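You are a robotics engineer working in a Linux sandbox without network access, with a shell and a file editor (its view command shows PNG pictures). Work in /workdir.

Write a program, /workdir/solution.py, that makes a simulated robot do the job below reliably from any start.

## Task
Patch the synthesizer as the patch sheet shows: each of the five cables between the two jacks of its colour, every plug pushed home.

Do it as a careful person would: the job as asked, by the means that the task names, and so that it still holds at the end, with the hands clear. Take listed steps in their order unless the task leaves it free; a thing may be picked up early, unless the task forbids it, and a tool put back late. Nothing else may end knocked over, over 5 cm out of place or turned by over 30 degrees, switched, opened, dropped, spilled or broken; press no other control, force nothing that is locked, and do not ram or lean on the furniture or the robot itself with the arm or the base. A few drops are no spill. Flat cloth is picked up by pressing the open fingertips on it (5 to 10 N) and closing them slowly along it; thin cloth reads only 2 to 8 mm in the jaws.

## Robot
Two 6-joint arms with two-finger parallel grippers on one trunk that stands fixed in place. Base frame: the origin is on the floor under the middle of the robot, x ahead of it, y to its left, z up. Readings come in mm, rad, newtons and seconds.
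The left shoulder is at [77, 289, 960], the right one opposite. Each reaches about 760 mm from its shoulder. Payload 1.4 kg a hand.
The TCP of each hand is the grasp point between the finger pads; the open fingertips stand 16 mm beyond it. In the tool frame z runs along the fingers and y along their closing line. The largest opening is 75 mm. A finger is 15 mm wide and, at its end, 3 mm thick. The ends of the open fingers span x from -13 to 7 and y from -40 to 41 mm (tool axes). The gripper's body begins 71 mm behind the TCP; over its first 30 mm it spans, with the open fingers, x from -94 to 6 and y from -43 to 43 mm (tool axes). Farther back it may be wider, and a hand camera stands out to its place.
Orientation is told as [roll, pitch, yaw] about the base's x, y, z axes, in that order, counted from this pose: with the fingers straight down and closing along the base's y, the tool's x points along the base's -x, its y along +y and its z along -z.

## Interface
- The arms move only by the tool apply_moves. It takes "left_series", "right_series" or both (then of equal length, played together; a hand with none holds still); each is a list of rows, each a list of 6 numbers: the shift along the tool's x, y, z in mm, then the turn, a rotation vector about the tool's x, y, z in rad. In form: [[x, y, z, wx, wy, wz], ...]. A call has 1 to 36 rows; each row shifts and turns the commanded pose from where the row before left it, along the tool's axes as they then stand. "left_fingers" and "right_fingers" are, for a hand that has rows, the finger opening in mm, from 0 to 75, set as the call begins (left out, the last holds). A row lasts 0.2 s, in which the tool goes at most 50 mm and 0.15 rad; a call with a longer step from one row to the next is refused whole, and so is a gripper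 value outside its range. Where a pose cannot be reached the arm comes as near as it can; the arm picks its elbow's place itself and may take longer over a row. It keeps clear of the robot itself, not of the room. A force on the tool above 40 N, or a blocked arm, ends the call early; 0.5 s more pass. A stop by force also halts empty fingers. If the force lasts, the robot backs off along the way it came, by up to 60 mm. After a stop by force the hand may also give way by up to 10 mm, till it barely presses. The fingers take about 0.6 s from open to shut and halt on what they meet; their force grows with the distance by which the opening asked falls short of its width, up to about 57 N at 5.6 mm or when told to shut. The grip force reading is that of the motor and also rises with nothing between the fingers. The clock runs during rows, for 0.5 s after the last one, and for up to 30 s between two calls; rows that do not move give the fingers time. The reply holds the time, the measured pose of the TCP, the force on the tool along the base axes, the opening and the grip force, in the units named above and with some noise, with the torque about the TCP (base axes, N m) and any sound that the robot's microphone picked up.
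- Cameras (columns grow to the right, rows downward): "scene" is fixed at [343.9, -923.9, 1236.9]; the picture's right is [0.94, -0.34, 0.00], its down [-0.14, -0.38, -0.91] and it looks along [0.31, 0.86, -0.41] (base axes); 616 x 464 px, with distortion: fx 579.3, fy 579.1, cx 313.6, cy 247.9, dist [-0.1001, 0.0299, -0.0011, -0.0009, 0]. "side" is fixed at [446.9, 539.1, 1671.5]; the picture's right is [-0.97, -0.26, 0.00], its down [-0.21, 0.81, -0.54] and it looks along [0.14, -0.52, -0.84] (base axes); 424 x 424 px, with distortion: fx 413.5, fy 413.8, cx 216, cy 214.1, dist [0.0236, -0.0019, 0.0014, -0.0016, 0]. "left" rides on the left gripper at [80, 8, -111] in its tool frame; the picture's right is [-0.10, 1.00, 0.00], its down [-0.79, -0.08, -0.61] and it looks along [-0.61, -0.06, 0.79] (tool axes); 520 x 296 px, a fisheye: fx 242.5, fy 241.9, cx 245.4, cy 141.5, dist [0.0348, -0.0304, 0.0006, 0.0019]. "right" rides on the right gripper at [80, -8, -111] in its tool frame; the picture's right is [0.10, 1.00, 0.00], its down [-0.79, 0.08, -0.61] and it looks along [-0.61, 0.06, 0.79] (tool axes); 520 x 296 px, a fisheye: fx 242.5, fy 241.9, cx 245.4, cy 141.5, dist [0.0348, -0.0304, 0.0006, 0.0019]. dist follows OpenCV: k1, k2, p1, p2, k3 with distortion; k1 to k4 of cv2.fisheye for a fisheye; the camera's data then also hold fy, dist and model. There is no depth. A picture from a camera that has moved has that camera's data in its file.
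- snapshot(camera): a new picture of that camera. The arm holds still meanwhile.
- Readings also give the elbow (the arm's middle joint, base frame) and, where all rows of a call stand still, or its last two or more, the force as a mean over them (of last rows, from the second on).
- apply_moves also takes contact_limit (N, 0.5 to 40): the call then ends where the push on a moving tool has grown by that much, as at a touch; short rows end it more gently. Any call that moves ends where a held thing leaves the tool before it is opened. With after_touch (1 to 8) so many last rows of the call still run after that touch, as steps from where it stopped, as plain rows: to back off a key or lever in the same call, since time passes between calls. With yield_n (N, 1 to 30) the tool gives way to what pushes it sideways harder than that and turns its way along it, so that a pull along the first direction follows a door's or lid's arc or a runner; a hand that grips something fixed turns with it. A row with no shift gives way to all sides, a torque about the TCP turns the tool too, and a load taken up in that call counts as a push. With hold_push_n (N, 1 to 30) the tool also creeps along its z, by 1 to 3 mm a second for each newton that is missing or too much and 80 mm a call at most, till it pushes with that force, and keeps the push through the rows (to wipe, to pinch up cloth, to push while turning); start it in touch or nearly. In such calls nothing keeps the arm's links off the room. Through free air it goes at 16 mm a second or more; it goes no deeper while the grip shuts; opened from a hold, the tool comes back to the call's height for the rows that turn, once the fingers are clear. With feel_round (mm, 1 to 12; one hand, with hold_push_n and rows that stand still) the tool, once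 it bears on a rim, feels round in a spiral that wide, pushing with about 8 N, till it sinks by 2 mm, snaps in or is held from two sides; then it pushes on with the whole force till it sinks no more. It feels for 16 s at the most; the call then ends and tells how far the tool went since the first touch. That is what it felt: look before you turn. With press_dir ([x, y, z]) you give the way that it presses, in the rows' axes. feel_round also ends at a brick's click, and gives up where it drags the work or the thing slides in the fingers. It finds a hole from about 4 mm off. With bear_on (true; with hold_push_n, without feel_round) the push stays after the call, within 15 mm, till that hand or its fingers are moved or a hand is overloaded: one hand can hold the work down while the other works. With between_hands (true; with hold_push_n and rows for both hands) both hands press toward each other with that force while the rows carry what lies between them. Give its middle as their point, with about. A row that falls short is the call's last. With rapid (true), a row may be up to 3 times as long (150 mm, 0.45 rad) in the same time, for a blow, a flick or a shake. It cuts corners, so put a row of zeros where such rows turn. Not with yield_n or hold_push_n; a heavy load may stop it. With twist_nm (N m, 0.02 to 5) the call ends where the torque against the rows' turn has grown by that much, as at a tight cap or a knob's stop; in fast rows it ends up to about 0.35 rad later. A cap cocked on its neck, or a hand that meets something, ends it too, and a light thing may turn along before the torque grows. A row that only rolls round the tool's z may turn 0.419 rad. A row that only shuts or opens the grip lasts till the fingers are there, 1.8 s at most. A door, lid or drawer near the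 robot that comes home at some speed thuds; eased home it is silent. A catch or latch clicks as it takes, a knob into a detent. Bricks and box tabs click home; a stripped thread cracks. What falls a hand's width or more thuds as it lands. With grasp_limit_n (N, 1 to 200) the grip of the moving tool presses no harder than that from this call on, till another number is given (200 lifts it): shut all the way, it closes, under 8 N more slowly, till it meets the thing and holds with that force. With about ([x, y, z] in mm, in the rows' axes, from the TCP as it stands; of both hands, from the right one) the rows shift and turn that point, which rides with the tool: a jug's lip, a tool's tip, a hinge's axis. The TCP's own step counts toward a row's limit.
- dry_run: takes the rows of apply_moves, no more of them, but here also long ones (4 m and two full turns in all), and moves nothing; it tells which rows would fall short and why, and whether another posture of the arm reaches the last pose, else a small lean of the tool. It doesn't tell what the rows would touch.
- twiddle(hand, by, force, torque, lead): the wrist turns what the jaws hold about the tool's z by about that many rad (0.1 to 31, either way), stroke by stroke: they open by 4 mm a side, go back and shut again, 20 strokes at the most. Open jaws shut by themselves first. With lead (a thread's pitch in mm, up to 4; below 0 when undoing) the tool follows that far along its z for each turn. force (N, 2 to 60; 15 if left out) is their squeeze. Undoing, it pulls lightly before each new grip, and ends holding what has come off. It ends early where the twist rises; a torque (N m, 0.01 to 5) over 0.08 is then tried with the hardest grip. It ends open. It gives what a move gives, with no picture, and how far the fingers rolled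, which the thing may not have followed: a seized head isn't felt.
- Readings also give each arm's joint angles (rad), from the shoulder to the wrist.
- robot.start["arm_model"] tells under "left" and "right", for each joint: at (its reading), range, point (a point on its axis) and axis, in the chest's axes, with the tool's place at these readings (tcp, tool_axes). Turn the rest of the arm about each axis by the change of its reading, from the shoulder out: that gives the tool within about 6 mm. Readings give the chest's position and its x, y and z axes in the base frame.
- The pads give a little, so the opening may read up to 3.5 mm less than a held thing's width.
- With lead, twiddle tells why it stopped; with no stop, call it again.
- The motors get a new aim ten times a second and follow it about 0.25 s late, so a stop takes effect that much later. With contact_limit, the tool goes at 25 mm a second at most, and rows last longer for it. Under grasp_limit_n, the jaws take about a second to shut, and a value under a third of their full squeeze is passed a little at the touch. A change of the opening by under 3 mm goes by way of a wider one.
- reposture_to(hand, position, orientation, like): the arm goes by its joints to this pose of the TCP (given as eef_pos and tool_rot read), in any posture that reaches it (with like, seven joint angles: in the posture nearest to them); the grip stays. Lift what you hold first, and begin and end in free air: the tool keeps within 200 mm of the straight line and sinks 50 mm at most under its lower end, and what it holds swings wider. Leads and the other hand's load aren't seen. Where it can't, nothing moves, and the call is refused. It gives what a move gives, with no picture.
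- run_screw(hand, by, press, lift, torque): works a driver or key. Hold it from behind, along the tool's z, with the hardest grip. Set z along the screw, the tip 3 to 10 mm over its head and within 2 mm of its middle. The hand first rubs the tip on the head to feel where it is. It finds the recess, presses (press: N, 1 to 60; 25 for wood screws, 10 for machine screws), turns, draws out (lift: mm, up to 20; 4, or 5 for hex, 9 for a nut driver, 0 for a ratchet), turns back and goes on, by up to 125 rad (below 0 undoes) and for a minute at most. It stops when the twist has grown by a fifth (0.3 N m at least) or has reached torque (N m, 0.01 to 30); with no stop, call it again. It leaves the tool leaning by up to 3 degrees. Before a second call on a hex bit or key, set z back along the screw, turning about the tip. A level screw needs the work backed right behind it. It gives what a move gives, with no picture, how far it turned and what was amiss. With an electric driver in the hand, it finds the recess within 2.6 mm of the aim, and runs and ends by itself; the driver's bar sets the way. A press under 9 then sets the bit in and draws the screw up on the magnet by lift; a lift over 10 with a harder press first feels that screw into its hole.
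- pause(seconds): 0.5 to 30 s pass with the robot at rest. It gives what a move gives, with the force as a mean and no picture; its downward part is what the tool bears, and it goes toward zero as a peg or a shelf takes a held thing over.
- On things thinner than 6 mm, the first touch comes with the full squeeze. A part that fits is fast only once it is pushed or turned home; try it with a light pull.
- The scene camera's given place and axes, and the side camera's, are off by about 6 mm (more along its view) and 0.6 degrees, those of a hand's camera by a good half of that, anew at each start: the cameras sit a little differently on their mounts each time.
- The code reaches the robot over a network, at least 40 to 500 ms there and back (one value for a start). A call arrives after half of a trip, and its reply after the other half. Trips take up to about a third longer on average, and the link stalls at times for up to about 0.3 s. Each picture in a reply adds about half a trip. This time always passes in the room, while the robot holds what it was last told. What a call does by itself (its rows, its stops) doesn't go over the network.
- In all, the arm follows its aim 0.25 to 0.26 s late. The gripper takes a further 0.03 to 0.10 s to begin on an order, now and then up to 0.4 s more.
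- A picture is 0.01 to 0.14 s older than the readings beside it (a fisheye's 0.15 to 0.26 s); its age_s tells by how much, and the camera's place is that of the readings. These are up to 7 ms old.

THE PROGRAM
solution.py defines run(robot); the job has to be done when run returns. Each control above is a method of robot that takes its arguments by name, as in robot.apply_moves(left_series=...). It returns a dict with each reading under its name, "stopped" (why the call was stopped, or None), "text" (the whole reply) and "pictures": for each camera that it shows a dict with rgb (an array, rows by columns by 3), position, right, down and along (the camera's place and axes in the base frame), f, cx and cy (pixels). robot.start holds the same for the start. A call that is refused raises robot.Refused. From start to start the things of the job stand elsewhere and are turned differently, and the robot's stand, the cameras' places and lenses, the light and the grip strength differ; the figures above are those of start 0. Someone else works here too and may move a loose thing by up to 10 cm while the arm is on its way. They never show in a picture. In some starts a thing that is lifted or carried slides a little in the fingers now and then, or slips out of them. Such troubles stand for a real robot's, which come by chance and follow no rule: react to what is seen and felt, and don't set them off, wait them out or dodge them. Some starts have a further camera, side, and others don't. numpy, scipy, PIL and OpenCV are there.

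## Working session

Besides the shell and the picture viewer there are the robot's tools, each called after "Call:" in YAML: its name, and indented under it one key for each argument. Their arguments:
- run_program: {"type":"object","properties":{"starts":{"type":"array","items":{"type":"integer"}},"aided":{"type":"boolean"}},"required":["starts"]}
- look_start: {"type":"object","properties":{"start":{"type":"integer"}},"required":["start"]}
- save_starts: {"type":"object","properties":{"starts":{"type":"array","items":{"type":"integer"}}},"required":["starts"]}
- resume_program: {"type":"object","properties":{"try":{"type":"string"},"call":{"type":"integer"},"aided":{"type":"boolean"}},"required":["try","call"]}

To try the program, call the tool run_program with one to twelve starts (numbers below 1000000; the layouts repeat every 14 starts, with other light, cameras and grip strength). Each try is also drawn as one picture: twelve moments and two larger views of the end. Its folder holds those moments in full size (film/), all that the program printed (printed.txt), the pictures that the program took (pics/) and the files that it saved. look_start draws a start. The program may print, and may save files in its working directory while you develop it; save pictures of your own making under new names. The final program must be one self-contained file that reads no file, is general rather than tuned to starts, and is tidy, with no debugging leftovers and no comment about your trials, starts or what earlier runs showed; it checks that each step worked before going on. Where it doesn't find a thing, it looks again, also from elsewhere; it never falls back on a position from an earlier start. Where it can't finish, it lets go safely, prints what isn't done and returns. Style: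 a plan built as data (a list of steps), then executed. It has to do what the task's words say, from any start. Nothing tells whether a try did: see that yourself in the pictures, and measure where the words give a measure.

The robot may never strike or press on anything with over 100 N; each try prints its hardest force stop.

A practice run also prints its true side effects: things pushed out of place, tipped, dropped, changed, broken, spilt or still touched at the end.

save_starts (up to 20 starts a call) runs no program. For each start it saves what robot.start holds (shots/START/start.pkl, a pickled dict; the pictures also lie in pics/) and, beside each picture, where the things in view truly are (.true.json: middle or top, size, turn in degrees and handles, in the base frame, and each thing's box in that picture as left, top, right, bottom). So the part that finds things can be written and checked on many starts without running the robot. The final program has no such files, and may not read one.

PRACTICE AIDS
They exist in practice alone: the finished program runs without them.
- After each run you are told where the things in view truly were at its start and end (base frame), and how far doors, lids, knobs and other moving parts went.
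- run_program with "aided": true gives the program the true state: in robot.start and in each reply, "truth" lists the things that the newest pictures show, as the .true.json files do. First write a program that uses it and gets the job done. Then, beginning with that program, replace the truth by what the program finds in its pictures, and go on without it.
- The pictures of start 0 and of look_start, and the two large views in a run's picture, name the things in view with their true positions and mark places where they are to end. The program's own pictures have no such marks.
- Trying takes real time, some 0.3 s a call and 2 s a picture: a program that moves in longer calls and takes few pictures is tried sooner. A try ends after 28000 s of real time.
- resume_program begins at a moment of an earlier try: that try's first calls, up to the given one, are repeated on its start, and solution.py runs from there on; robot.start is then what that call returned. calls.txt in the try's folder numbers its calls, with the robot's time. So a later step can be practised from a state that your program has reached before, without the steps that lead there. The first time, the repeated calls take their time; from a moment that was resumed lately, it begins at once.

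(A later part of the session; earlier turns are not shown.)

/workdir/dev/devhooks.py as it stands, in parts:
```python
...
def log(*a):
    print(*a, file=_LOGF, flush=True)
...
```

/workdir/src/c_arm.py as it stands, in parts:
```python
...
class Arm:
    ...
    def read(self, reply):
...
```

View /workdir/dev/m.png

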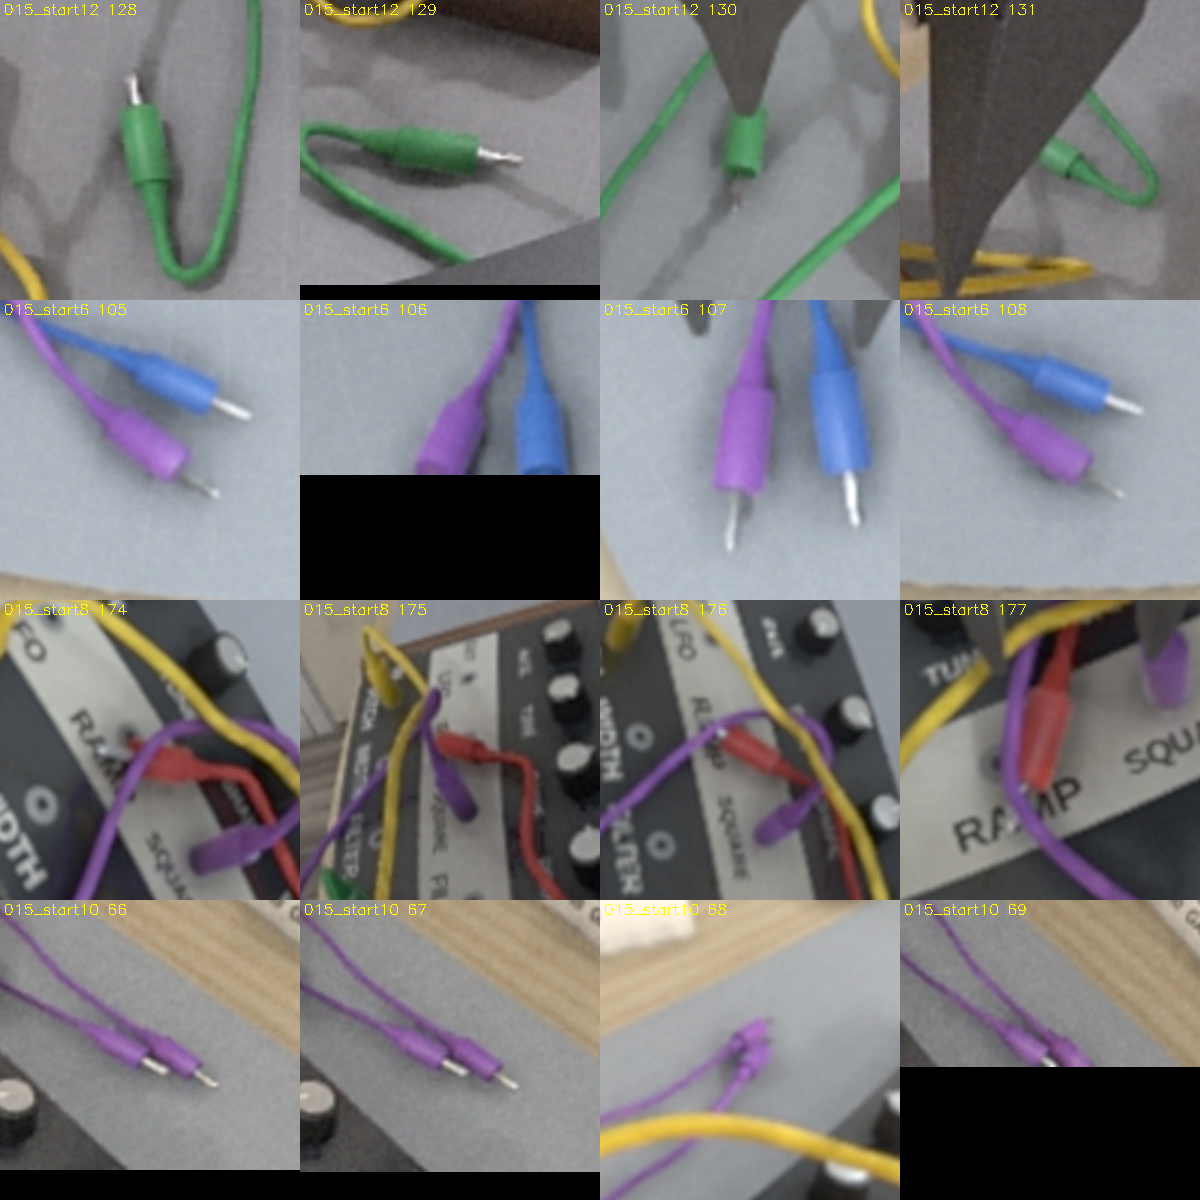

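```bash
cd /workdir && f(){ grep -v "fall short" runs/015_start$1/log.txt | grep -m1 -B$3 -A1 "$2" | sed 's/  */ /g' | cut -c1-190; echo; }; f 101 "was blocked" 14; f 101 "DRIFT" 8; f 8 "holds the left" 9; f 11 "leant" 5; f 12 "holds the right" 6; grep -h "leant\|heard: [a-oq-r t-z]\|heard: th" runs/015_*/log.txt | sort | uniq -c | cut -c1-200
```

```text
 left t=1077.7 rows=5 at=[553.9 88.1 933.3] err=[-0.1 1.9 -1.8] F=[0.4 0.3 0.6] w=0.0 {} 
[pic 139 left]
DRIFT (np.float64(5.460858191071975), np.float64(0.3269853069572264)) 30
look left (30, array([ 5.4, 1. , 0.3, -0. , 0.1, -0.2]))
 left t=1084.4 rows=15 at=[318.4 456.2 981.6] err=[-1.7 -3.8 -3.6] F=[1.4 0.1 0.7] w=0.0 {} 
 right t=1089.6 rows=20 at=[494.9 26.1 936.6] err=[ 0.9 -0.1 1.7] F=[3.5 2.1 1.1] w=0.0 {} 
[pic 140 right]
look right None
trace 27 (np.float64(179.60824175040102), array([180.3, 104. , -49.5]))
brushing route 8
 right t=1102.0 rows=19 at=[ 653.7 -148.5 793.7] err=[-3.3 2.6 1.4] F=[-2.9 -0.9 0.9] w=28.1 {'right_fingers': 28.0} 
[pic 141 right]
refit by [ 8.8 2.3 -0.3] turn -1 evidence 0.69 [1. 0.9 0. 1. ]
 right t=1104.4 rows=6 at=[ 672.9 -130.8 761.9] err=[-5.2 0.4 -6.1] F=[ 5.4 0.9 -0.9] w=28.1 {} 
 TEXT ['stopped in row 7 (right hand): the arm was blocked; the commanded pose is now the measured one']
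 right t=1107.0 rows=7 at=[ 672.8 -129. 753.8] err=[-0.2 0.8 1.7] F=[-1.5 -0.3 -1.4] w=28.1 {} stopped in row 7 (right hand): the arm was blocked; the commanded pose is now the measured one

look left (19, array([ 2. , -1.8, 2.3, -0.2, 0. , -0.2]))
gap ('IN', 4) -0.7 evidence 0.68 of 1
 TRUE gap 0.0 tilt 1
CHECKPOINT 591 4
========= a purple plug into IN jack 6
 left t=867.1 rows=19 at=[321.4 459.6 985. ] err=[ 1.4 -0.4 -0.2] F=[-0.4 -0.5 0. ] w=0.0 {} 
 right t=872.5 rows=17 at=[ 583.2 -212.9 936.9] err=[-2.5 -0.5 2.1] F=[ 4.6 -0.8 1.8] w=0.0 {'right_fingers': 0.0} 
[pic 120 right]
DRIFT (np.float64(30.167325802651654), np.float64(19.42585193739103)) 24
 right t=878.1 rows=13 at=[ 325.1 -459. 984.3] err=[ 5. 0.9 -0.9] F=[ 1.1 0.7 -0.8] w=0.0 {} 

 blue at [ -42.3 -312.1 -42. ] heading -43 rise -6 evidence 0.27
 blue at [ -40.9 -355.3 -43.3] heading -45 rise -7 evidence -0.85
 blue at [ -48.2 -312.1 -43.4] heading -43 rise -5 evidence 2.31
 blue at [ -46. -355.1 -44.5] heading -46 rise -7 evidence 0.19
 blue at [309.8 100.5 -21.9] heading 162 rise 14 evidence 0.22
LYING blue ['[ -48.2 -312.1 -43.4] head 1 rise -5 ev 2.3'] TRUE ['[ -51.7 -312.3 -45.5] head 0 rise 0', '[ -52.4 -356.2 -45.5] head 0 rise 0']
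grasp left lean 75 roll -10 skew 0 bite 6.0 direct True cost 3.0 room 23.6 open 28.0
 right t=334.6 rows=24 at=[ 321. -459.4 988.5] err=[0.9 0.7 0.3] F=[ 0.3 -0.4 -0.6] w=0.0 {} 
 left t=339.5 rows=21 at=[242.2 -46.6 812.7] err=[ 8.1 51.3 9. ] F=[ 7.3 25.8 2.2] w=30.4 {'left_fingers': 28.0} 
TROUBLE something holds the left arm back
 left t=344.9 rows=19 at=[320.6 461.7 988.4] err=[0.6 1.7 0.2] F=[-1.9 -1.2 -0.9] w=28.0 {} 

 right t=494.9 rows=4 at=[ 462.3 -221.3 815.2] err=[21.7 5.1 33.8] F=[-3.4 1.6 11. ] w=10.5 {} 
push 11 tip [ -1.6 -2. -12.6] [-3.4 1.6 11. ] 
 TEXT ['heard: snap']
 right t=496.7 rows=4 at=[ 461.6 -221.3 810.8] err=[28.1 7.4 40.6] F=[-2.8 1.5 14.6] w=10.5 {} 
push 14 tip [ -2.6 -2.1 -17.1] [-2.8 1.5 14.6] heard: snap
 TEXT ['the right forearm leant on something, up to 4 N']
 right t=498.7 rows=5 at=[ 463.8 -220.7 814.7] err=[ 0.1 -1.3 0.5] F=[-8.2 0.7 5.6] w=10.5 {} 

 right t=1374.0 rows=5 at=[309.4 74.7 809.9] err=[-0.9 0.2 -4. ] F=[ 0.5 1. -1.1] w=10.4 {} 
[pic 173 right]
 INHAND tip [-8.1 11.5 32. ] model [30. 0. 19.2] lean -40.3 ERR [41.6 -3.9 -2.8]
mouth turn 0.0 1.3767481465148308
brushing route 8
 right t=1381.3 rows=22 at=[ 449.5 -166.2 861.5] err=[-26.3 18.8 -12. ] F=[-5.9 7.4 -0.4] w=10.4 {} 
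TROUBLE something holds the right arm back
stage cost 11.2 at [ -55. -210. -45.5] heading -150

      1    TEXT ['the right forearm leant on something, up to 4 N']
```

```bash
cd /workdir && python - <<'E'
import re,glob
f=lambda s:re.sub(r' +',' ',s).replace('[ ','[')
for run in sorted(glob.glob('runs/015_*')):
    L=open(run+'/log.txt').read().split('\n');kind=''
    for i,l in enumerate(L):
        if l.startswith('pinch'): kind=f(l)[:62]
        if l.startswith('refit'): kind='' if 'bite 6' in g or 'bite 5' in g or 'bite 4' in g else f(g)[6:50]
        if l.startswith('grasp'): g=l if not L[i-1].startswith('grasp') else min(l,L[i-1],key=lambda s:float(s.split('cost')[1].split()[0]))
        if l.startswith('set down') and kind and "fingers': 0.0" in L[i+1]:
            print(run[9:],kind);kind=''
            for x in L[i-2:i+3]: print('     ',re.sub(r'.*rows=\d+ ','',f(x))[:110])
E
```

```text
start0 right lean 130 roll -20 skew -12 bite 3.6 di
      at=[678.7 -91. 770.5] err=[0.4 1.5 3.1] F=[-3.5 -0.8 0.5] w=28.0 {} 
      at=[677.1 -90. 760.7] err=[3.4 1.8 9.5] F=[-3.4 -2.2 5.1] w=27.8 {} 
      set down off by [-4.1 -2.4 -1.1 0.1 1. -0.1]
      at=[681.2 -89.9 761.4] err=[7.4 1.9 10.6] F=[3.2 -0.6 5. ] w=10.4 {'right_fingers': 0.0} 
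      at=[663.5 -112.5 786.8] err=[-3.1 -0.5 -3.4] F=[0.2 0.4 -0.1] w=10.4 {} 
start10 pinch left at [193. 103.3 -51.5] tilt 48 yaw -34 cost 2.6 room
      at=[703.5 177. 763.9] err=[1.2 -0.5 0.5] F=[-3.4 0.9 0.5] w=28.1 {} 
      at=[704.6 175.4 753.6] err=[9.1 -1.7 10.3] F=[-3.5 0.6 4.6] w=28.1 {} 
      set down off by [-2.5 1.2 -4.6 0. 0.3 0. ]
      at=[705.5 175.3 753.7] err=[10.1 -1.8 10.5] F=[-3.3 0.8 4.8] w=0.0 {'left_fingers': 0.0} 
      at=[681. 190.7 780. ] err=[-1.3 0. -5.1] F=[2.2 0.6 -0.4] w=0.0 {} 
start10 pinch left at [157.7 128.4 -51.5] tilt 36 yaw -25 cost 2.3 roo
      at=[670.4 196.9 766.8] err=[1.8 -0. 1. ] F=[-3.5 1.4 0.3] w=28.1 {} 
      at=[667.6 196.6 757.1] err=[5.7 -0.3 8.8] F=[-1.9 1.4 10.5] w=28.1 {} 
      set down off by [-5.3 1.7 -2.3 -0. 1.1 -0.1]
      at=[664.8 191.3 757.2] err=[2.9 -5.6 8.6] F=[-6.2 0.9 9.5] w=0.0 {'left_fingers': 0.0} 
      at=[650. 203.1 786.8] err=[-1.5 -1.7 -5.2] F=[3.8 -0.6 0.3] w=0.0 {} 
start10 pinch left at [177. 122.5 -51.5] tilt 40 yaw -32 cost 1.8 room
      at=[689.5 193.7 765.5] err=[2. -0.2 0.4] F=[-4. 0.6 -0.4] w=28.1 {} 
      at=[686.9 193.5 754.7] err=[6.3 -0.2 7.8] F=[-0.9 0.9 8. ] w=28.1 {} 
      set down off by [-4.9 2.3 -4.4 0.4 1.3 0.1]
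      at=[688.7 193.4 754.5] err=[8.1 -0.2 7.9] F=[0.6 0.3 6.6] w=1.3 {'left_fingers': 0.0} 
      at=[669.2 204.6 784.8] err=[-0.9 -0.4 -5. ] F=[4.3 0.5 -0.4] w=1.3 {} 
start101 right lean 120 roll -30 skew 0 bite 1.6 dire
      at=[674.8 -130.9 770.4] err=[-0.6 0.2 2.1] F=[1.9 -0.4 -0.7] w=28.1 {} 
      at=[678.5 -127.9 764. ] err=[8.1 2. 11.5] F=[1.8 -0.7 7.7] w=27.8 {} 
      set down off by [-0.1 -1.2 1.4 -0.2 -0. -0. ]
      at=[681. -127.2 765.3] err=[10.8 2.7 12.5] F=[-1.8 -2.2 5.7] w=0.0 {'right_fingers': 0.0} 
      at=[680.7 -127. 764.2] err=[10.4 2.8 11.5] F=[-1.4 -1.5 5.5] w=27.8 {'right_fingers': 28.0} 
start101 right lean 120 roll -30 skew 0 bite 2.1 dire
      at=[677.2 -133.4 769.5] err=[0.8 -0.3 1.2] F=[2.9 0.5 -1. ] w=28.1 {} 
      at=[680.5 -129.3 763.2] err=[10. 1.9 10.6] F=[1.2 -0.4 6.8] w=27.8 {} 
      set down off by [0.9 -0.8 0.6 -0.1 -0.2 -0.1]
      at=[675. -129.1 758.2] err=[4.1 2. 6.1] F=[0.2 0.7 2.3] w=0.0 {'right_fingers': 0.0} 
      at=[683. -129. 763.4] err=[12.6 2.3 10.6] F=[1.9 0.4 2.9] w=27.8 {'right_fingers': 28.0} 
start11 right lean -80 roll -25 skew 0 bite 2.7 dire
      at=[675.3 -218.9 770.4] err=[-0. -0.4 1. ] F=[-4.7 -0.1 1.1] w=28.1 {} 
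      at=[674.7 -221.7 761.1] err=[3.5 -1. 7.3] F=[-0.8 0.1 7.5] w=27.9 {} 
      set down off by [-3.9 -1.5 -1.3 -0.1 1.1 0.2]
      at=[676.7 -221.4 759.7] err=[5.5 -0.6 5.9] F=[-0.9 -1.2 2.9] w=10.5 {'right_fingers': 0.0} 
      at=[660.7 -212.6 794.4] err=[-1.5 -1. -3.3] F=[4.1 0.2 -0.4] w=10.5 {} 
start12 right lean 65 roll -10 skew 12 bite 3.7 dire
      at=[623.3 -23.8 774.3] err=[0.8 1.1 2.6] F=[-3.5 -2.4 0.9] w=28.0 {} 
      at=[621.3 -26.2 763.3] err=[1.6 1.3 8.1] F=[0.5 1. 5.4] w=28.0 {} 
      set down off by [-4.6 -0.5 -1.3 -0.4 0.5 0.1]
      at=[621.7 -26.2 762.6] err=[2. 1.3 7.3] F=[-3.9 -2.2 3. ] w=10.4 {'right_fingers': 0.0} 
      at=[606.1 -23.1 797.5] err=[-2.2 -1.4 -2.9] F=[3. 1.9 -1.3] w=10.4 {} 
start12 right lean 80 roll -10 skew -12 bite 3.7 dir
      at=[585.7 -23.5 776.3] err=[1. 0.5 4. ] F=[-3.9 -1.9 -0.1] w=20.0 {} 
      at=[582.8 -24.3 762.3] err=[1.8 1. 4.9] F=[-3.2 -1.7 1.1] w=20.0 {} 
      set down off by [-3.8 -0.5 -2.2 -0.1 0.7 -0.1]
      at=[583. -24.3 762.2] err=[2. 1. 4.8] F=[1.5 0.9 2.6] w=10.4 {'right_fingers': 0.0} 
      at=[575.9 -24.7 801.5] err=[-1.2 -0. -2. ] F=[3.5 2.9 -0.9] w=10.4 {} 
start12 pinch right at [123. -220.4 -51.5] tilt 52 yaw 49 cost 4.1 roo
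      at=[699.9 -172.9 770.7] err=[1.3 1.6 4.7] F=[-5.2 0.1 0.3] w=28.0 {} 
      at=[700.2 -172.8 757.7] err=[7.7 0.9 10.5] F=[-3.2 0.1 4.1] w=28.0 {} 
      set down off by [-2.4 -3.2 -3.5 -0.2 0.2 -0.1]
      at=[699.9 -172.6 757.8] err=[7.4 1.1 10.6] F=[-3.4 0.6 3.6] w=1.6 {'right_fingers': 0.0} 
      at=[681.2 -193. 783.1] err=[-0.9 0.6 -2.8] F=[3.3 0. -1.2] w=1.6 {} 
start2 right lean -100 roll -25 skew 0 bite 2.3 dir
      at=[677.9 -127.3 774.1] err=[0.8 0.7 4.3] F=[-3.4 0. 0.7] w=27.9 {} 
      at=[677.7 -127.7 763.1] err=[4.5 2.2 10.3] F=[-4.6 -1.8 4.7] w=27.9 {} 
      set down off by [-2.8 -1.1 0.4 0.1 0.5 0.1]
      at=[678.6 -127.7 761.9] err=[5.4 2.2 9. ] F=[-3.6 -0.6 3.5] w=10.2 {'right_fingers': 0.0} 
      at=[662.2 -133.9 796.6] err=[-1.6 -0.2 -1.9] F=[5.9 0.4 -1.1] w=10.2 {} 
start6 right lean -80 roll -40 skew 0 bite 1.3 dire
      at=[683.3 -173.7 771. ] err=[2.3 -2.5 1.3] F=[-2.9 0.9 0.9] w=28.1 {} 
      at=[682.5 -168. 761.6] err=[7. -1.1 7.2] F=[-4.2 -0.1 2.6] w=27.8 {} 
      set down off by [-1.3 -1.9 -2.6 0. 0.2 -0.1]
      at=[684.1 -168.1 762. ] err=[8.6 -1.2 7.6] F=[-3.8 -0.3 3.5] w=9.9 {'right_fingers': 0.0} 
      at=[670. -194.4 787.7] err=[0.1 -2.7 -4. ] F=[4.1 0.4 -0.5] w=9.9 {} 
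start8 left lean 70 roll -25 skew 0 bite 3.6 direct
      at=[525. -58.2 773.8] err=[-0.7 0.7 1.2] F=[2.6 -0.7 -0.6] w=28.0 {} 
      at=[525.8 -60.3 766. ] err=[1.1 -0.9 8.5] F=[-4.1 4.9 7.1] w=28.0 {} 
      set down off by [-0.5 2.6 0.3 0.2 0.7 -0.1]
      at=[525.6 -60.4 763.3] err=[1. -1. 5.9] F=[2.2 1.1 5.9] w=10.5 {'left_fingers': 0.0} 
      at=[522.9 -40.9 797. ] err=[-0.5 1.7 -3.1] F=[0.4 0.2 -0.5] w=10.5 {} 
start8 pinch left at [76.8 263.8 -51.5] tilt 44 yaw -43 cost 2.1 room
      at=[689.1 241.5 772.7] err=[-0.4 -0.2 4.6] F=[-2.9 0.9 0.3] w=28.0 {} 
      at=[688. 240.5 758.6] err=[3.4 0.4 8.1] F=[0.3 2.5 6.5] w=28.0 {} 
      set down off by [-5.4 2.5 -3.8 0.4 1.2 0.4]
      at=[690.3 241.3 758.9] err=[5.6 1.2 8.5] F=[-0.6 1.3 3.9] w=0.0 {'left_fingers': 0.0} 
      at=[670.4 257.3 787.3] err=[-2.9 0.3 -4. ] F=[4.2 0.3 -1.3] w=0.0 {} 
start8 pinch left at [68.8 271.4 -51.5] tilt 40 yaw -27 cost 1.8 room
      at=[688.5 249.6 771.2] err=[0.1 0.3 2.4] F=[-3.3 0.2 0. ] w=28.0 {} 
      at=[687.1 248.4 759. ] err=[4.3 0.3 8.1] F=[-0.1 0.3 7. ] w=28.0 {} 
      set down off by [-5.8 1.5 -3.9 0.4 1.3 0.1]
      at=[687.9 249.8 759.1] err=[5.1 1.7 8.3] F=[-3.1 1. 4.7] w=1.4 {'left_fingers': 0.0} 
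      at=[668.7 260. 790.6] err=[-1.4 1.2 -3. ] F=[3.9 0.3 -0.9] w=1.4 {} 
start8 pinch right at [125.4 -283.1 -51.5] tilt 12 yaw -11 cost 0.8 r
      at=[357.9 -194. 771.5] err=[0.8 2.3 0. ] F=[0.7 -0.2 0.7] w=28.0 {} 
      at=[356.1 -196.1 760.4] err=[0.1 3. 0.1] F=[-0.2 -0.8 0.6] w=28.0 {} 
      set down off by [-2.6 0.5 -3.3 -0.2 0.8 -0.1]
      at=[356.4 -197.2 759.9] err=[0.5 1.9 -0.4] F=[-1.6 0. 1.9] w=2.4 {'right_fingers': 0.0} 
      at=[350.8 -194.4 801.1] err=[0.2 0.7 -1.8] F=[0.6 -0.1 -0.9] w=2.1 {} 
start8 pinch left at [99.2 308.2 -51.5] tilt 48 yaw -4 cost 3.3 room 
      at=[729.2 258.7 768.7] err=[-2.9 1.2 1.6] F=[-3.4 0.1 0.6] w=28.0 {} 
      at=[736. 257.1 758.8] err=[7.8 0.1 13.1] F=[-3.4 0.4 4.3] w=28.0 {} 
      set down off by [-1.9 -0. -3.1 0.1 0.4 -0.1]
      at=[736.4 257.4 758.5] err=[8.3 0.4 12.9] F=[-4.8 0.7 4.8] w=1.8 {'left_fingers': 0.0} 
      at=[702.2 260.3 785.2] err=[-5.9 1.2 -3.5] F=[-1.1 -0.8 -1.4] w=1.8 {} 
```

```bash
cd /workdir; wc -l src/*.py; cat src/f_plan.py
```

```text
   153 src/a_geo.py
   263 src/b_cam.py
   182 src/c_arm.py
   371 src/d_world.py
    47 src/e_sheet.py
   221 src/e_sight.py
    83 src/e_upright.py
   252 src/f_plan.py
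   501 src/g_work.py
    69 src/z_run.py
  2142 total


# ---------------------------------------------------------------- grasps
# A plug's pose has its origin at the pin's tip and its z axis toward the cable. In a grasp its y axis is the
# closing line, and lean is the angle from the pin to the fingers (above 0 with the camera on the pin's side).

FINGERS_FROM = 24.  # from the pin's tip to where the fingers begin
STEEP = rad(60)
SEATING_LEANS = range(45, 81, 5)
NARROW, WIDE = 20., 28.
HANGING_LEG = 210.  # how far the plugs hang below the middle of their cable

Seat = namedtuple("Seat", "cost turn mouth")


def plug_pose(tip, back, roll=0.):
    """With no roll, the y axis is level and the x axis points down."""
    across = unit(np.cross(UP, back)) if abs(back[2]) < .999 else np.array([0., 1., 0.])
    across = rot(np.asarray(back) * roll) @ across
    return Pose(tip, np.array([np.cross(across, back), across, back]).T)


@functools.lru_cache(maxsize=1000)
def in_hand(lean, bite=PLUG_RADIUS):
    """A plug's pose in the tool frame when the fingertips reach past its axis by bite."""
    axes, side = rot([0, np.pi + lean, 0]), np.sign(lean)
    corners = finger_corners(1, 0)[0] @ axes
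    return Pose(axes @ [side * ((side * corners[:, 0]).max() - bite), 0, corners[:, 2].min() - FINGERS_FROM], axes)


def fingertips(opening):
    return np.concatenate([finger_corners(side, opening)[0] for side in (-1, 1)])


def tips_at(point, axes):
    """The tool's pose with these axes that has the lowest part of the shut fingertips at this point."""
    tips = fingertips(0) @ axes.T
    return Pose(point - tips[tips[:, 2] < tips[:, 2].min() + .5].mean(0), axes)


class Touch:
    """A pose of a hand with its fingertips on the ground, or height above it."""

    def __init__(self, bench, arm, tool, opening, cost=0., height=0., away=UP):
        self.bench, self.arm, self.tool, self.opening = bench, arm, tool, opening
        self.cost, self.height, self.away = cost, height, away

    def hover(self, height=40.):
        """A pose to come from and to go back to, pitched as little as the wrist allows; or None."""
        outward = heading(azimuth(self.tool.p - SHOULDER[self.arm.hand]))
        for pitch, way in itertools.product(rad([0, 6, 12, 18]), (-self.tool.R[:, 2], self.away, UP)):
            pose = Pose(self.tool.p + height * way, rot(pitch * np.cross(outward, UP)) @ self.tool.R)
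            if (way[2] > .3 and self.bench.can_take(self.arm, pose, self.opening)
                    and min(self.bench.clearance(self.arm, pose, self.opening)) > 3):
                return pose
        return None


class Grasp(Touch):
    """A way for an arm to take a plug where it lies; the closing jaws turn the plug by skew."""

    def __init__(self, bench, arm, plug, lean, roll=0., skew=0.):
        self.plug, self.lean, self.roll, self.skew, self.direct = plug, lean, roll, skew, False
        self.point, back = plug.at(FINGERS_FROM + 5), rot([0, 0, skew]) @ plug.back
        pose = plug_pose(self.point - (FINGERS_FROM + 5) * back, back, roll + np.pi * (lean < 0))
        height = ((pose @ in_hand(lean).inv() @ fingertips(2 * PLUG_RADIUS))[:, 2] - bench.ground(self.point)).min()
        self.bite = PLUG_RADIUS + min(height, 0) / max(abs(pose.R[2, 0]), .3)
        self.held = in_hand(lean, round(self.bite, 1))
        super().__init__(bench, arm, pose @ self.held.inv(), WIDE, 0., height, -np.sign(lean) * pose.R[:, 0])

    def again(self, plug):
        """The same grasp for a plug that lies a little differently."""
        grasp = Grasp(self.bench, self.arm, plug, self.lean, self.roll, self.skew)
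        grasp.opening, grasp.direct = self.opening, self.direct
        return grasp


class Planner(Sight):
    """Chooses how to take, lay down and put in plugs."""

    def room_for(self, touch, others=(), spare=3.):
        """The hand's least clearance at this touch; below 0 if the arm cannot take it."""
        arm = touch.arm
        if not self.can_take(arm, touch.tool, touch.opening, spare):
            return -1
        on_case = self.ground(touch.tool @ [0, 0, 16]) > self.mat
        tips, rest = self.clearance(arm, touch.tool.shifted(8 * on_case * UP), touch.opening)
        room = min(3 * tips - 6, rest - 5)
        if room > 0 and len(others) and inside_hand(touch.tool.inv() @ others, touch.opening, PLUG_RADIUS).any():
            room = 0
        return room if room < 0 or touch.hover() else -1

    # -- seating

    def seat_for(self, arm, held, jack, turns=rad(np.arange(-82.5, 83, 7.5)), slants=(0,)):
        """The plug's best pose at the jack's mouth for this hold, with its cost; or None."""
        place, front, seats = self.panel @ jack_place(jack), azimuth(self.panel.R[:, 0]), []
        for slant, turn in itertools.product(slants, turns):
            mouth = Pose(place, rot([0, 0, front + turn]) @ rot([0, slant, 0]))
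            home, entered, high = (mouth.shifted(h * UP) @ held.inv() for h in (HOME, ENTERED, 40))
            if self.can_take(arm, home, NARROW, 10, .1) and self.can_take(arm, high, NARROW, 5, .05):
                tips, rest = self.clearance(arm, home, NARROW)[0], self.clearance(arm, entered, NARROW)[1]
                if tips > 1 and rest > 1:
                    cost = abs(turn) + .7 * abs(arm.joints(home)[4]) + 8 / min(rest + 4, 25) + 4 / min(tips, 7)
                    seats.append(Seat(cost + 30 * abs(slant), turn, mouth))
        return min(seats, key=lambda seat: seat.cost, default=None)

    def seating_costs(self, jack):
        """What it costs to put a plug into this jack, for each hand and lean (degrees) that can."""
        seats = {(hand, lean): self.seat_for(arm, in_hand(rad(lean)), jack)
                 for hand, arm in self.arms.items() for lean in SEATING_LEANS}
        return {key: seat.cost + 2 * abs(rad(key[1]) - STEEP) for key, seat in seats.items() if seat}

    # -- taking a plug

    def choose_grasp(self, plug, seating, others=()):
        """The best way to take a plug, or None. A direct grasp can go into the jack as it is."""
        flat, options, best = max(1 - 1.5 * abs(plug.back[2]), 0), [], None
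        rolls = range(-45, 46, 5) if flat > .5 else range(-180, 180, 15)
        leans = [*SEATING_LEANS, *range(90, 141, 10), *range(-40, -141, -10)]
        for hand, lean, roll, skew in itertools.product(HANDS, leans, rolls, (0, -12, 12, -24, 24)):
            if norm(plug.middle - SHOULDER[hand]) < 800:
                cost = seating.get((hand, lean), 9 + abs(abs(lean) - 80) / 60) + abs(roll) * flat / 40 + abs(skew) / 15
                options.append((cost, hand, lean, roll, skew))
        for cost, hand, lean, roll, skew in sorted(options):
            if best and cost > best.cost:
                break
            grasp = Grasp(self, self.arms[hand], plug, rad(lean), rad(roll), rad(skew))
            grasp.direct = (hand, lean) in seating and grasp.bite > 3.5
            cost += .7 * (PLUG_RADIUS - grasp.bite) + 7 * ((hand, lean) in seating and not grasp.direct)
            if grasp.bite < .8 or best and cost > best.cost:
                continue
            for grasp.opening, extra in ((WIDE, 0), (NARROW, 1.5)):
                room = self.room_for(grasp, others)
                if room >= 0:
                    grasp.cost = cost + extra + 12 / (min(room, 20) + 3) - .5
                    best = grasp if best is None or grasp.cost < best.cost else best
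                    break
        if best:  # DEV
            log(f"grasp {best.arm.hand} lean {np.degrees(best.lean):.0f} roll {np.degrees(best.roll):.0f} skew {np.degrees(best.skew):.0f} bite {best.bite:.1f} direct {best.direct} cost {best.cost:.1f} room {self.room_for(best, others):.1f} open {best.opening}")  # DEV
        return best

    def stages(self, seating, start, anchor, others):
        """Places to lay a plug that comes from start, with their costs, such that it can be taken in a direct grasp.

        With an anchor, where its other end is seated, the plug should point away from there.
        """
        options = []
        for x, y, turn in itertools.product(range(-55, 130, 20), range(-370, 371, 20), rad(np.arange(-180, 180, 15))):
            plug = Plug(self.panel @ [x, y, PLUG_RADIUS - PANEL_HEIGHT], self.panel.R @ heading(turn))
            from_case = box_distance(np.array([x, y, -20]), CASE)
            cost = norm(plug.middle - start) / 200 + 60 / max(from_case - 20, 1)
            if anchor is None:
                cost += abs(turn) + abs(x + 40) / 40 + abs(y) / 100
            else:
                needed = norm(plug.at(90) - anchor) + 70
                cost += 1.5 * abs(wrap(azimuth(anchor - plug.middle) - azimuth(plug.back)))
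                cost += abs(needed - 250) / 40 + 99 * (needed > 320)
            far_end = np.array([x, y]) + heading(turn)[:2] * (190 if anchor is None else 30)
            cost += 99 * (box_distance(far_end, MAT) > -12 or box_distance(far_end, CASE[:, :2]) < 20)
            if cost < 25 and len(others):
                cost += max(70 - cdist(others, [plug.middle, plug.at(120)]).min(), 0) / 10
            options.append((cost, plug))
        for cost, plug in sorted(options, key=lambda option: option[0])[:1200]:
            for (hand, lean), extra in sorted(seating.items(), key=lambda item: item[1]):
                takes = (Grasp(self, self.arms[hand], plug, rad(lean), 0, skew) for skew in (0, -.25, .25))
                if all(self.room_for(take) > 3 for take in takes):
                    yield cost + extra, plug
                    break

    def choose_lay(self, arm, lean, stages):
        """The grasp in which to lay down a plug that is held with this lean; or None."""
        lays = ((cost, Grasp(self, arm, plug, lean)) for cost, plug in stages)
        lays = list(itertools.islice(((cost, lay) for cost, lay in lays if self.room_for(lay) > 3), 12))
        best = min(lays, key=lambda option: option[0], default=(0, None))
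        if best[1]:  # DEV
            log(f"stage cost {best[0]:.1f} at {self.panel.inv() @ best[1].plug.middle} heading {np.degrees(azimuth(best[1].plug.back @ self.panel.R)):.0f}")  # DEV
        return best[1]

    # -- taking a cable

    def pinch_at(self, arm, point, tangent, margin):
        """The best way to close the fingertips on a cable on the mat, with this margin of reach and room; or None."""
        point, best = np.r_[point[:2], self.mat], None
        for turn in rad(np.arange(-60, 61, 7.5)):
            yaw = azimuth(point - SHOULDER[arm.hand]) + turn
            skew = np.arcsin(abs(np.cross(heading(yaw), tangent)[2]))
            for tilt in rad(np.arange(12, 57, 4)) if skew < rad(42) else ():
                touch = Touch(self, arm, tips_at(point, tool_axes(yaw, tilt)), WIDE)
                room = self.room_for(touch, spare=margin)
                if room >= margin - 3:
                    touch.cost = 2 * skew + tilt + 12 / (min(room, 20) + 3)
                    best = touch if best is None or touch.cost < best.cost else best
                    break
        return best

    def choose_pinch(self, points, tangents, off_middle):
        """The best way to take a cable near its middle, or None."""
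        pinches = []
        for i, arm in itertools.product(np.flatnonzero(off_middle < 22), self.arms.values()):
            pinch = self.pinch_at(arm, points[i], tangents[i], 6)
            if pinch:
                pinch.cost += off_middle[i] / 10
                pinches.append(pinch)
        best = min(pinches, key=lambda pinch: pinch.cost, default=None)
        if best:  # DEV
            log(f"pinch {best.arm.hand} at {self.panel.inv() @ best.tool @ [6, 0, 16]} tilt {np.degrees(np.arccos(-best.tool.R[2, 2])):.0f} yaw {np.degrees(azimuth(best.tool.R[:, 2])):.0f} cost {best.cost:.1f} room {self.room_for(best):.0f}")  # DEV
        return best

    def choose_drag(self, points, off_middle):
        """Touches along which a fingertip draws the middle of a cable to where it is easy to pinch; or None."""
        options = []
        for i, arm, turn, length in itertools.product(np.flatnonzero(off_middle < 30), self.arms.values(),
                                                      rad(np.arange(-75, 76, 15)), (45, 70, 95)):
            way = heading(azimuth(SHOULDER[arm.hand] - points[i]) + turn)
            start = np.r_[(points[i] - 13 * way)[:2], self.mat]
            if norm(points - start).min() > 10 and norm(start - SHOULDER[arm.hand]) < 752:
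                cost = off_middle[i] / 10 + length / 50 + norm(start - SHOULDER[arm.hand]) / 15
                options.append((cost, arm, start, way, length))
        for _, arm, start, way, length in sorted(options, key=lambda option: option[0])[:150]:
            end = start + (length + 13) * way
            pinch = self.pinch_at(arm, end, way, 15)
            outward = azimuth(start - SHOULDER[arm.hand])
            hooks = [Touch(self, arm, tips_at(start, tool_axes(outward + turn, tilt) @ rot([0, 0, roll])), 0, abs(roll) + tilt)
                     for turn, tilt, roll in itertools.product(rad([0, -15, 15]), rad(range(30, 66, 5)), rad(range(-80, 81, 20)))]
            hooks = (hook for hook in sorted(hooks, key=lambda hook: hook.cost) if self.room_for(hook, spare=6) > 4)
            for hook in itertools.islice(hooks, 6) if pinch else ():
                turn = rotvec(pinch.tool.R @ hook.tool.R.T)
                path = [Touch(self, arm, tips_at(start + share * (end - start), rot(share * turn) @ hook.tool.R), 0)
                        for share in np.linspace(0, 1, 16)]
                if all(self.room_for(touch) > 1 for touch in path):
                    log(f"drag {arm.hand} from {self.panel.inv() @ start} to {self.panel.inv() @ end} cost {hook.cost:.1f} tilt {np.degrees(np.arccos(-hook.tool.R[2, 2])):.0f}")  # DEV
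                    return path
        return None

    def choose_lane(self, pinch, stages):
        """Poses along which a cable that hangs from this pinch is laid out, plugs first; or None."""
        arm, tilt, lanes = pinch.arm, np.arccos(-pinch.tool.R[2, 2]), []
        for cost, plug in itertools.islice(stages, 60):
            first = np.r_[plug.at(-12)[:2], self.mat]
            for turn, more in itertools.product(rad([90, -90, 75, -75, 60, -60, 45, -45]), (0, .2, .4)):
                axes = rot(more * np.cross(plug.back, UP)) @ tool_axes(azimuth(plug.back) + turn, tilt)
                path = [tips_at(first + ahead * plug.back + (HANGING_LEG - ahead) * UP, axes) for ahead in range(-30, 180, 20)]
                path.append(path[-1].shifted(25 * plug.back - 8 * UP))
                if (all(self.can_take(arm, pose, WIDE) and min(self.clearance(arm, pose, WIDE)) > 12 for pose in path)
                        and Touch(self, arm, path[-1], WIDE).hover()):
                    lanes.append((cost + 4 * abs(np.cos(turn)) + 2 * more, plug, path))
                    break
        best = min(lanes, key=lambda lane: lane[0], default=None)
        if best:  # DEV
            log(f"lane cost {best[0]:.1f} at {self.panel.inv() @ best[1].middle} heading {np.degrees(azimuth(best[1].back @ self.panel.R)):.0f} yaw {np.degrees(azimuth(best[2][0].R[:, 2])):.0f}")  # DEV
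        return best and best[1:]
```

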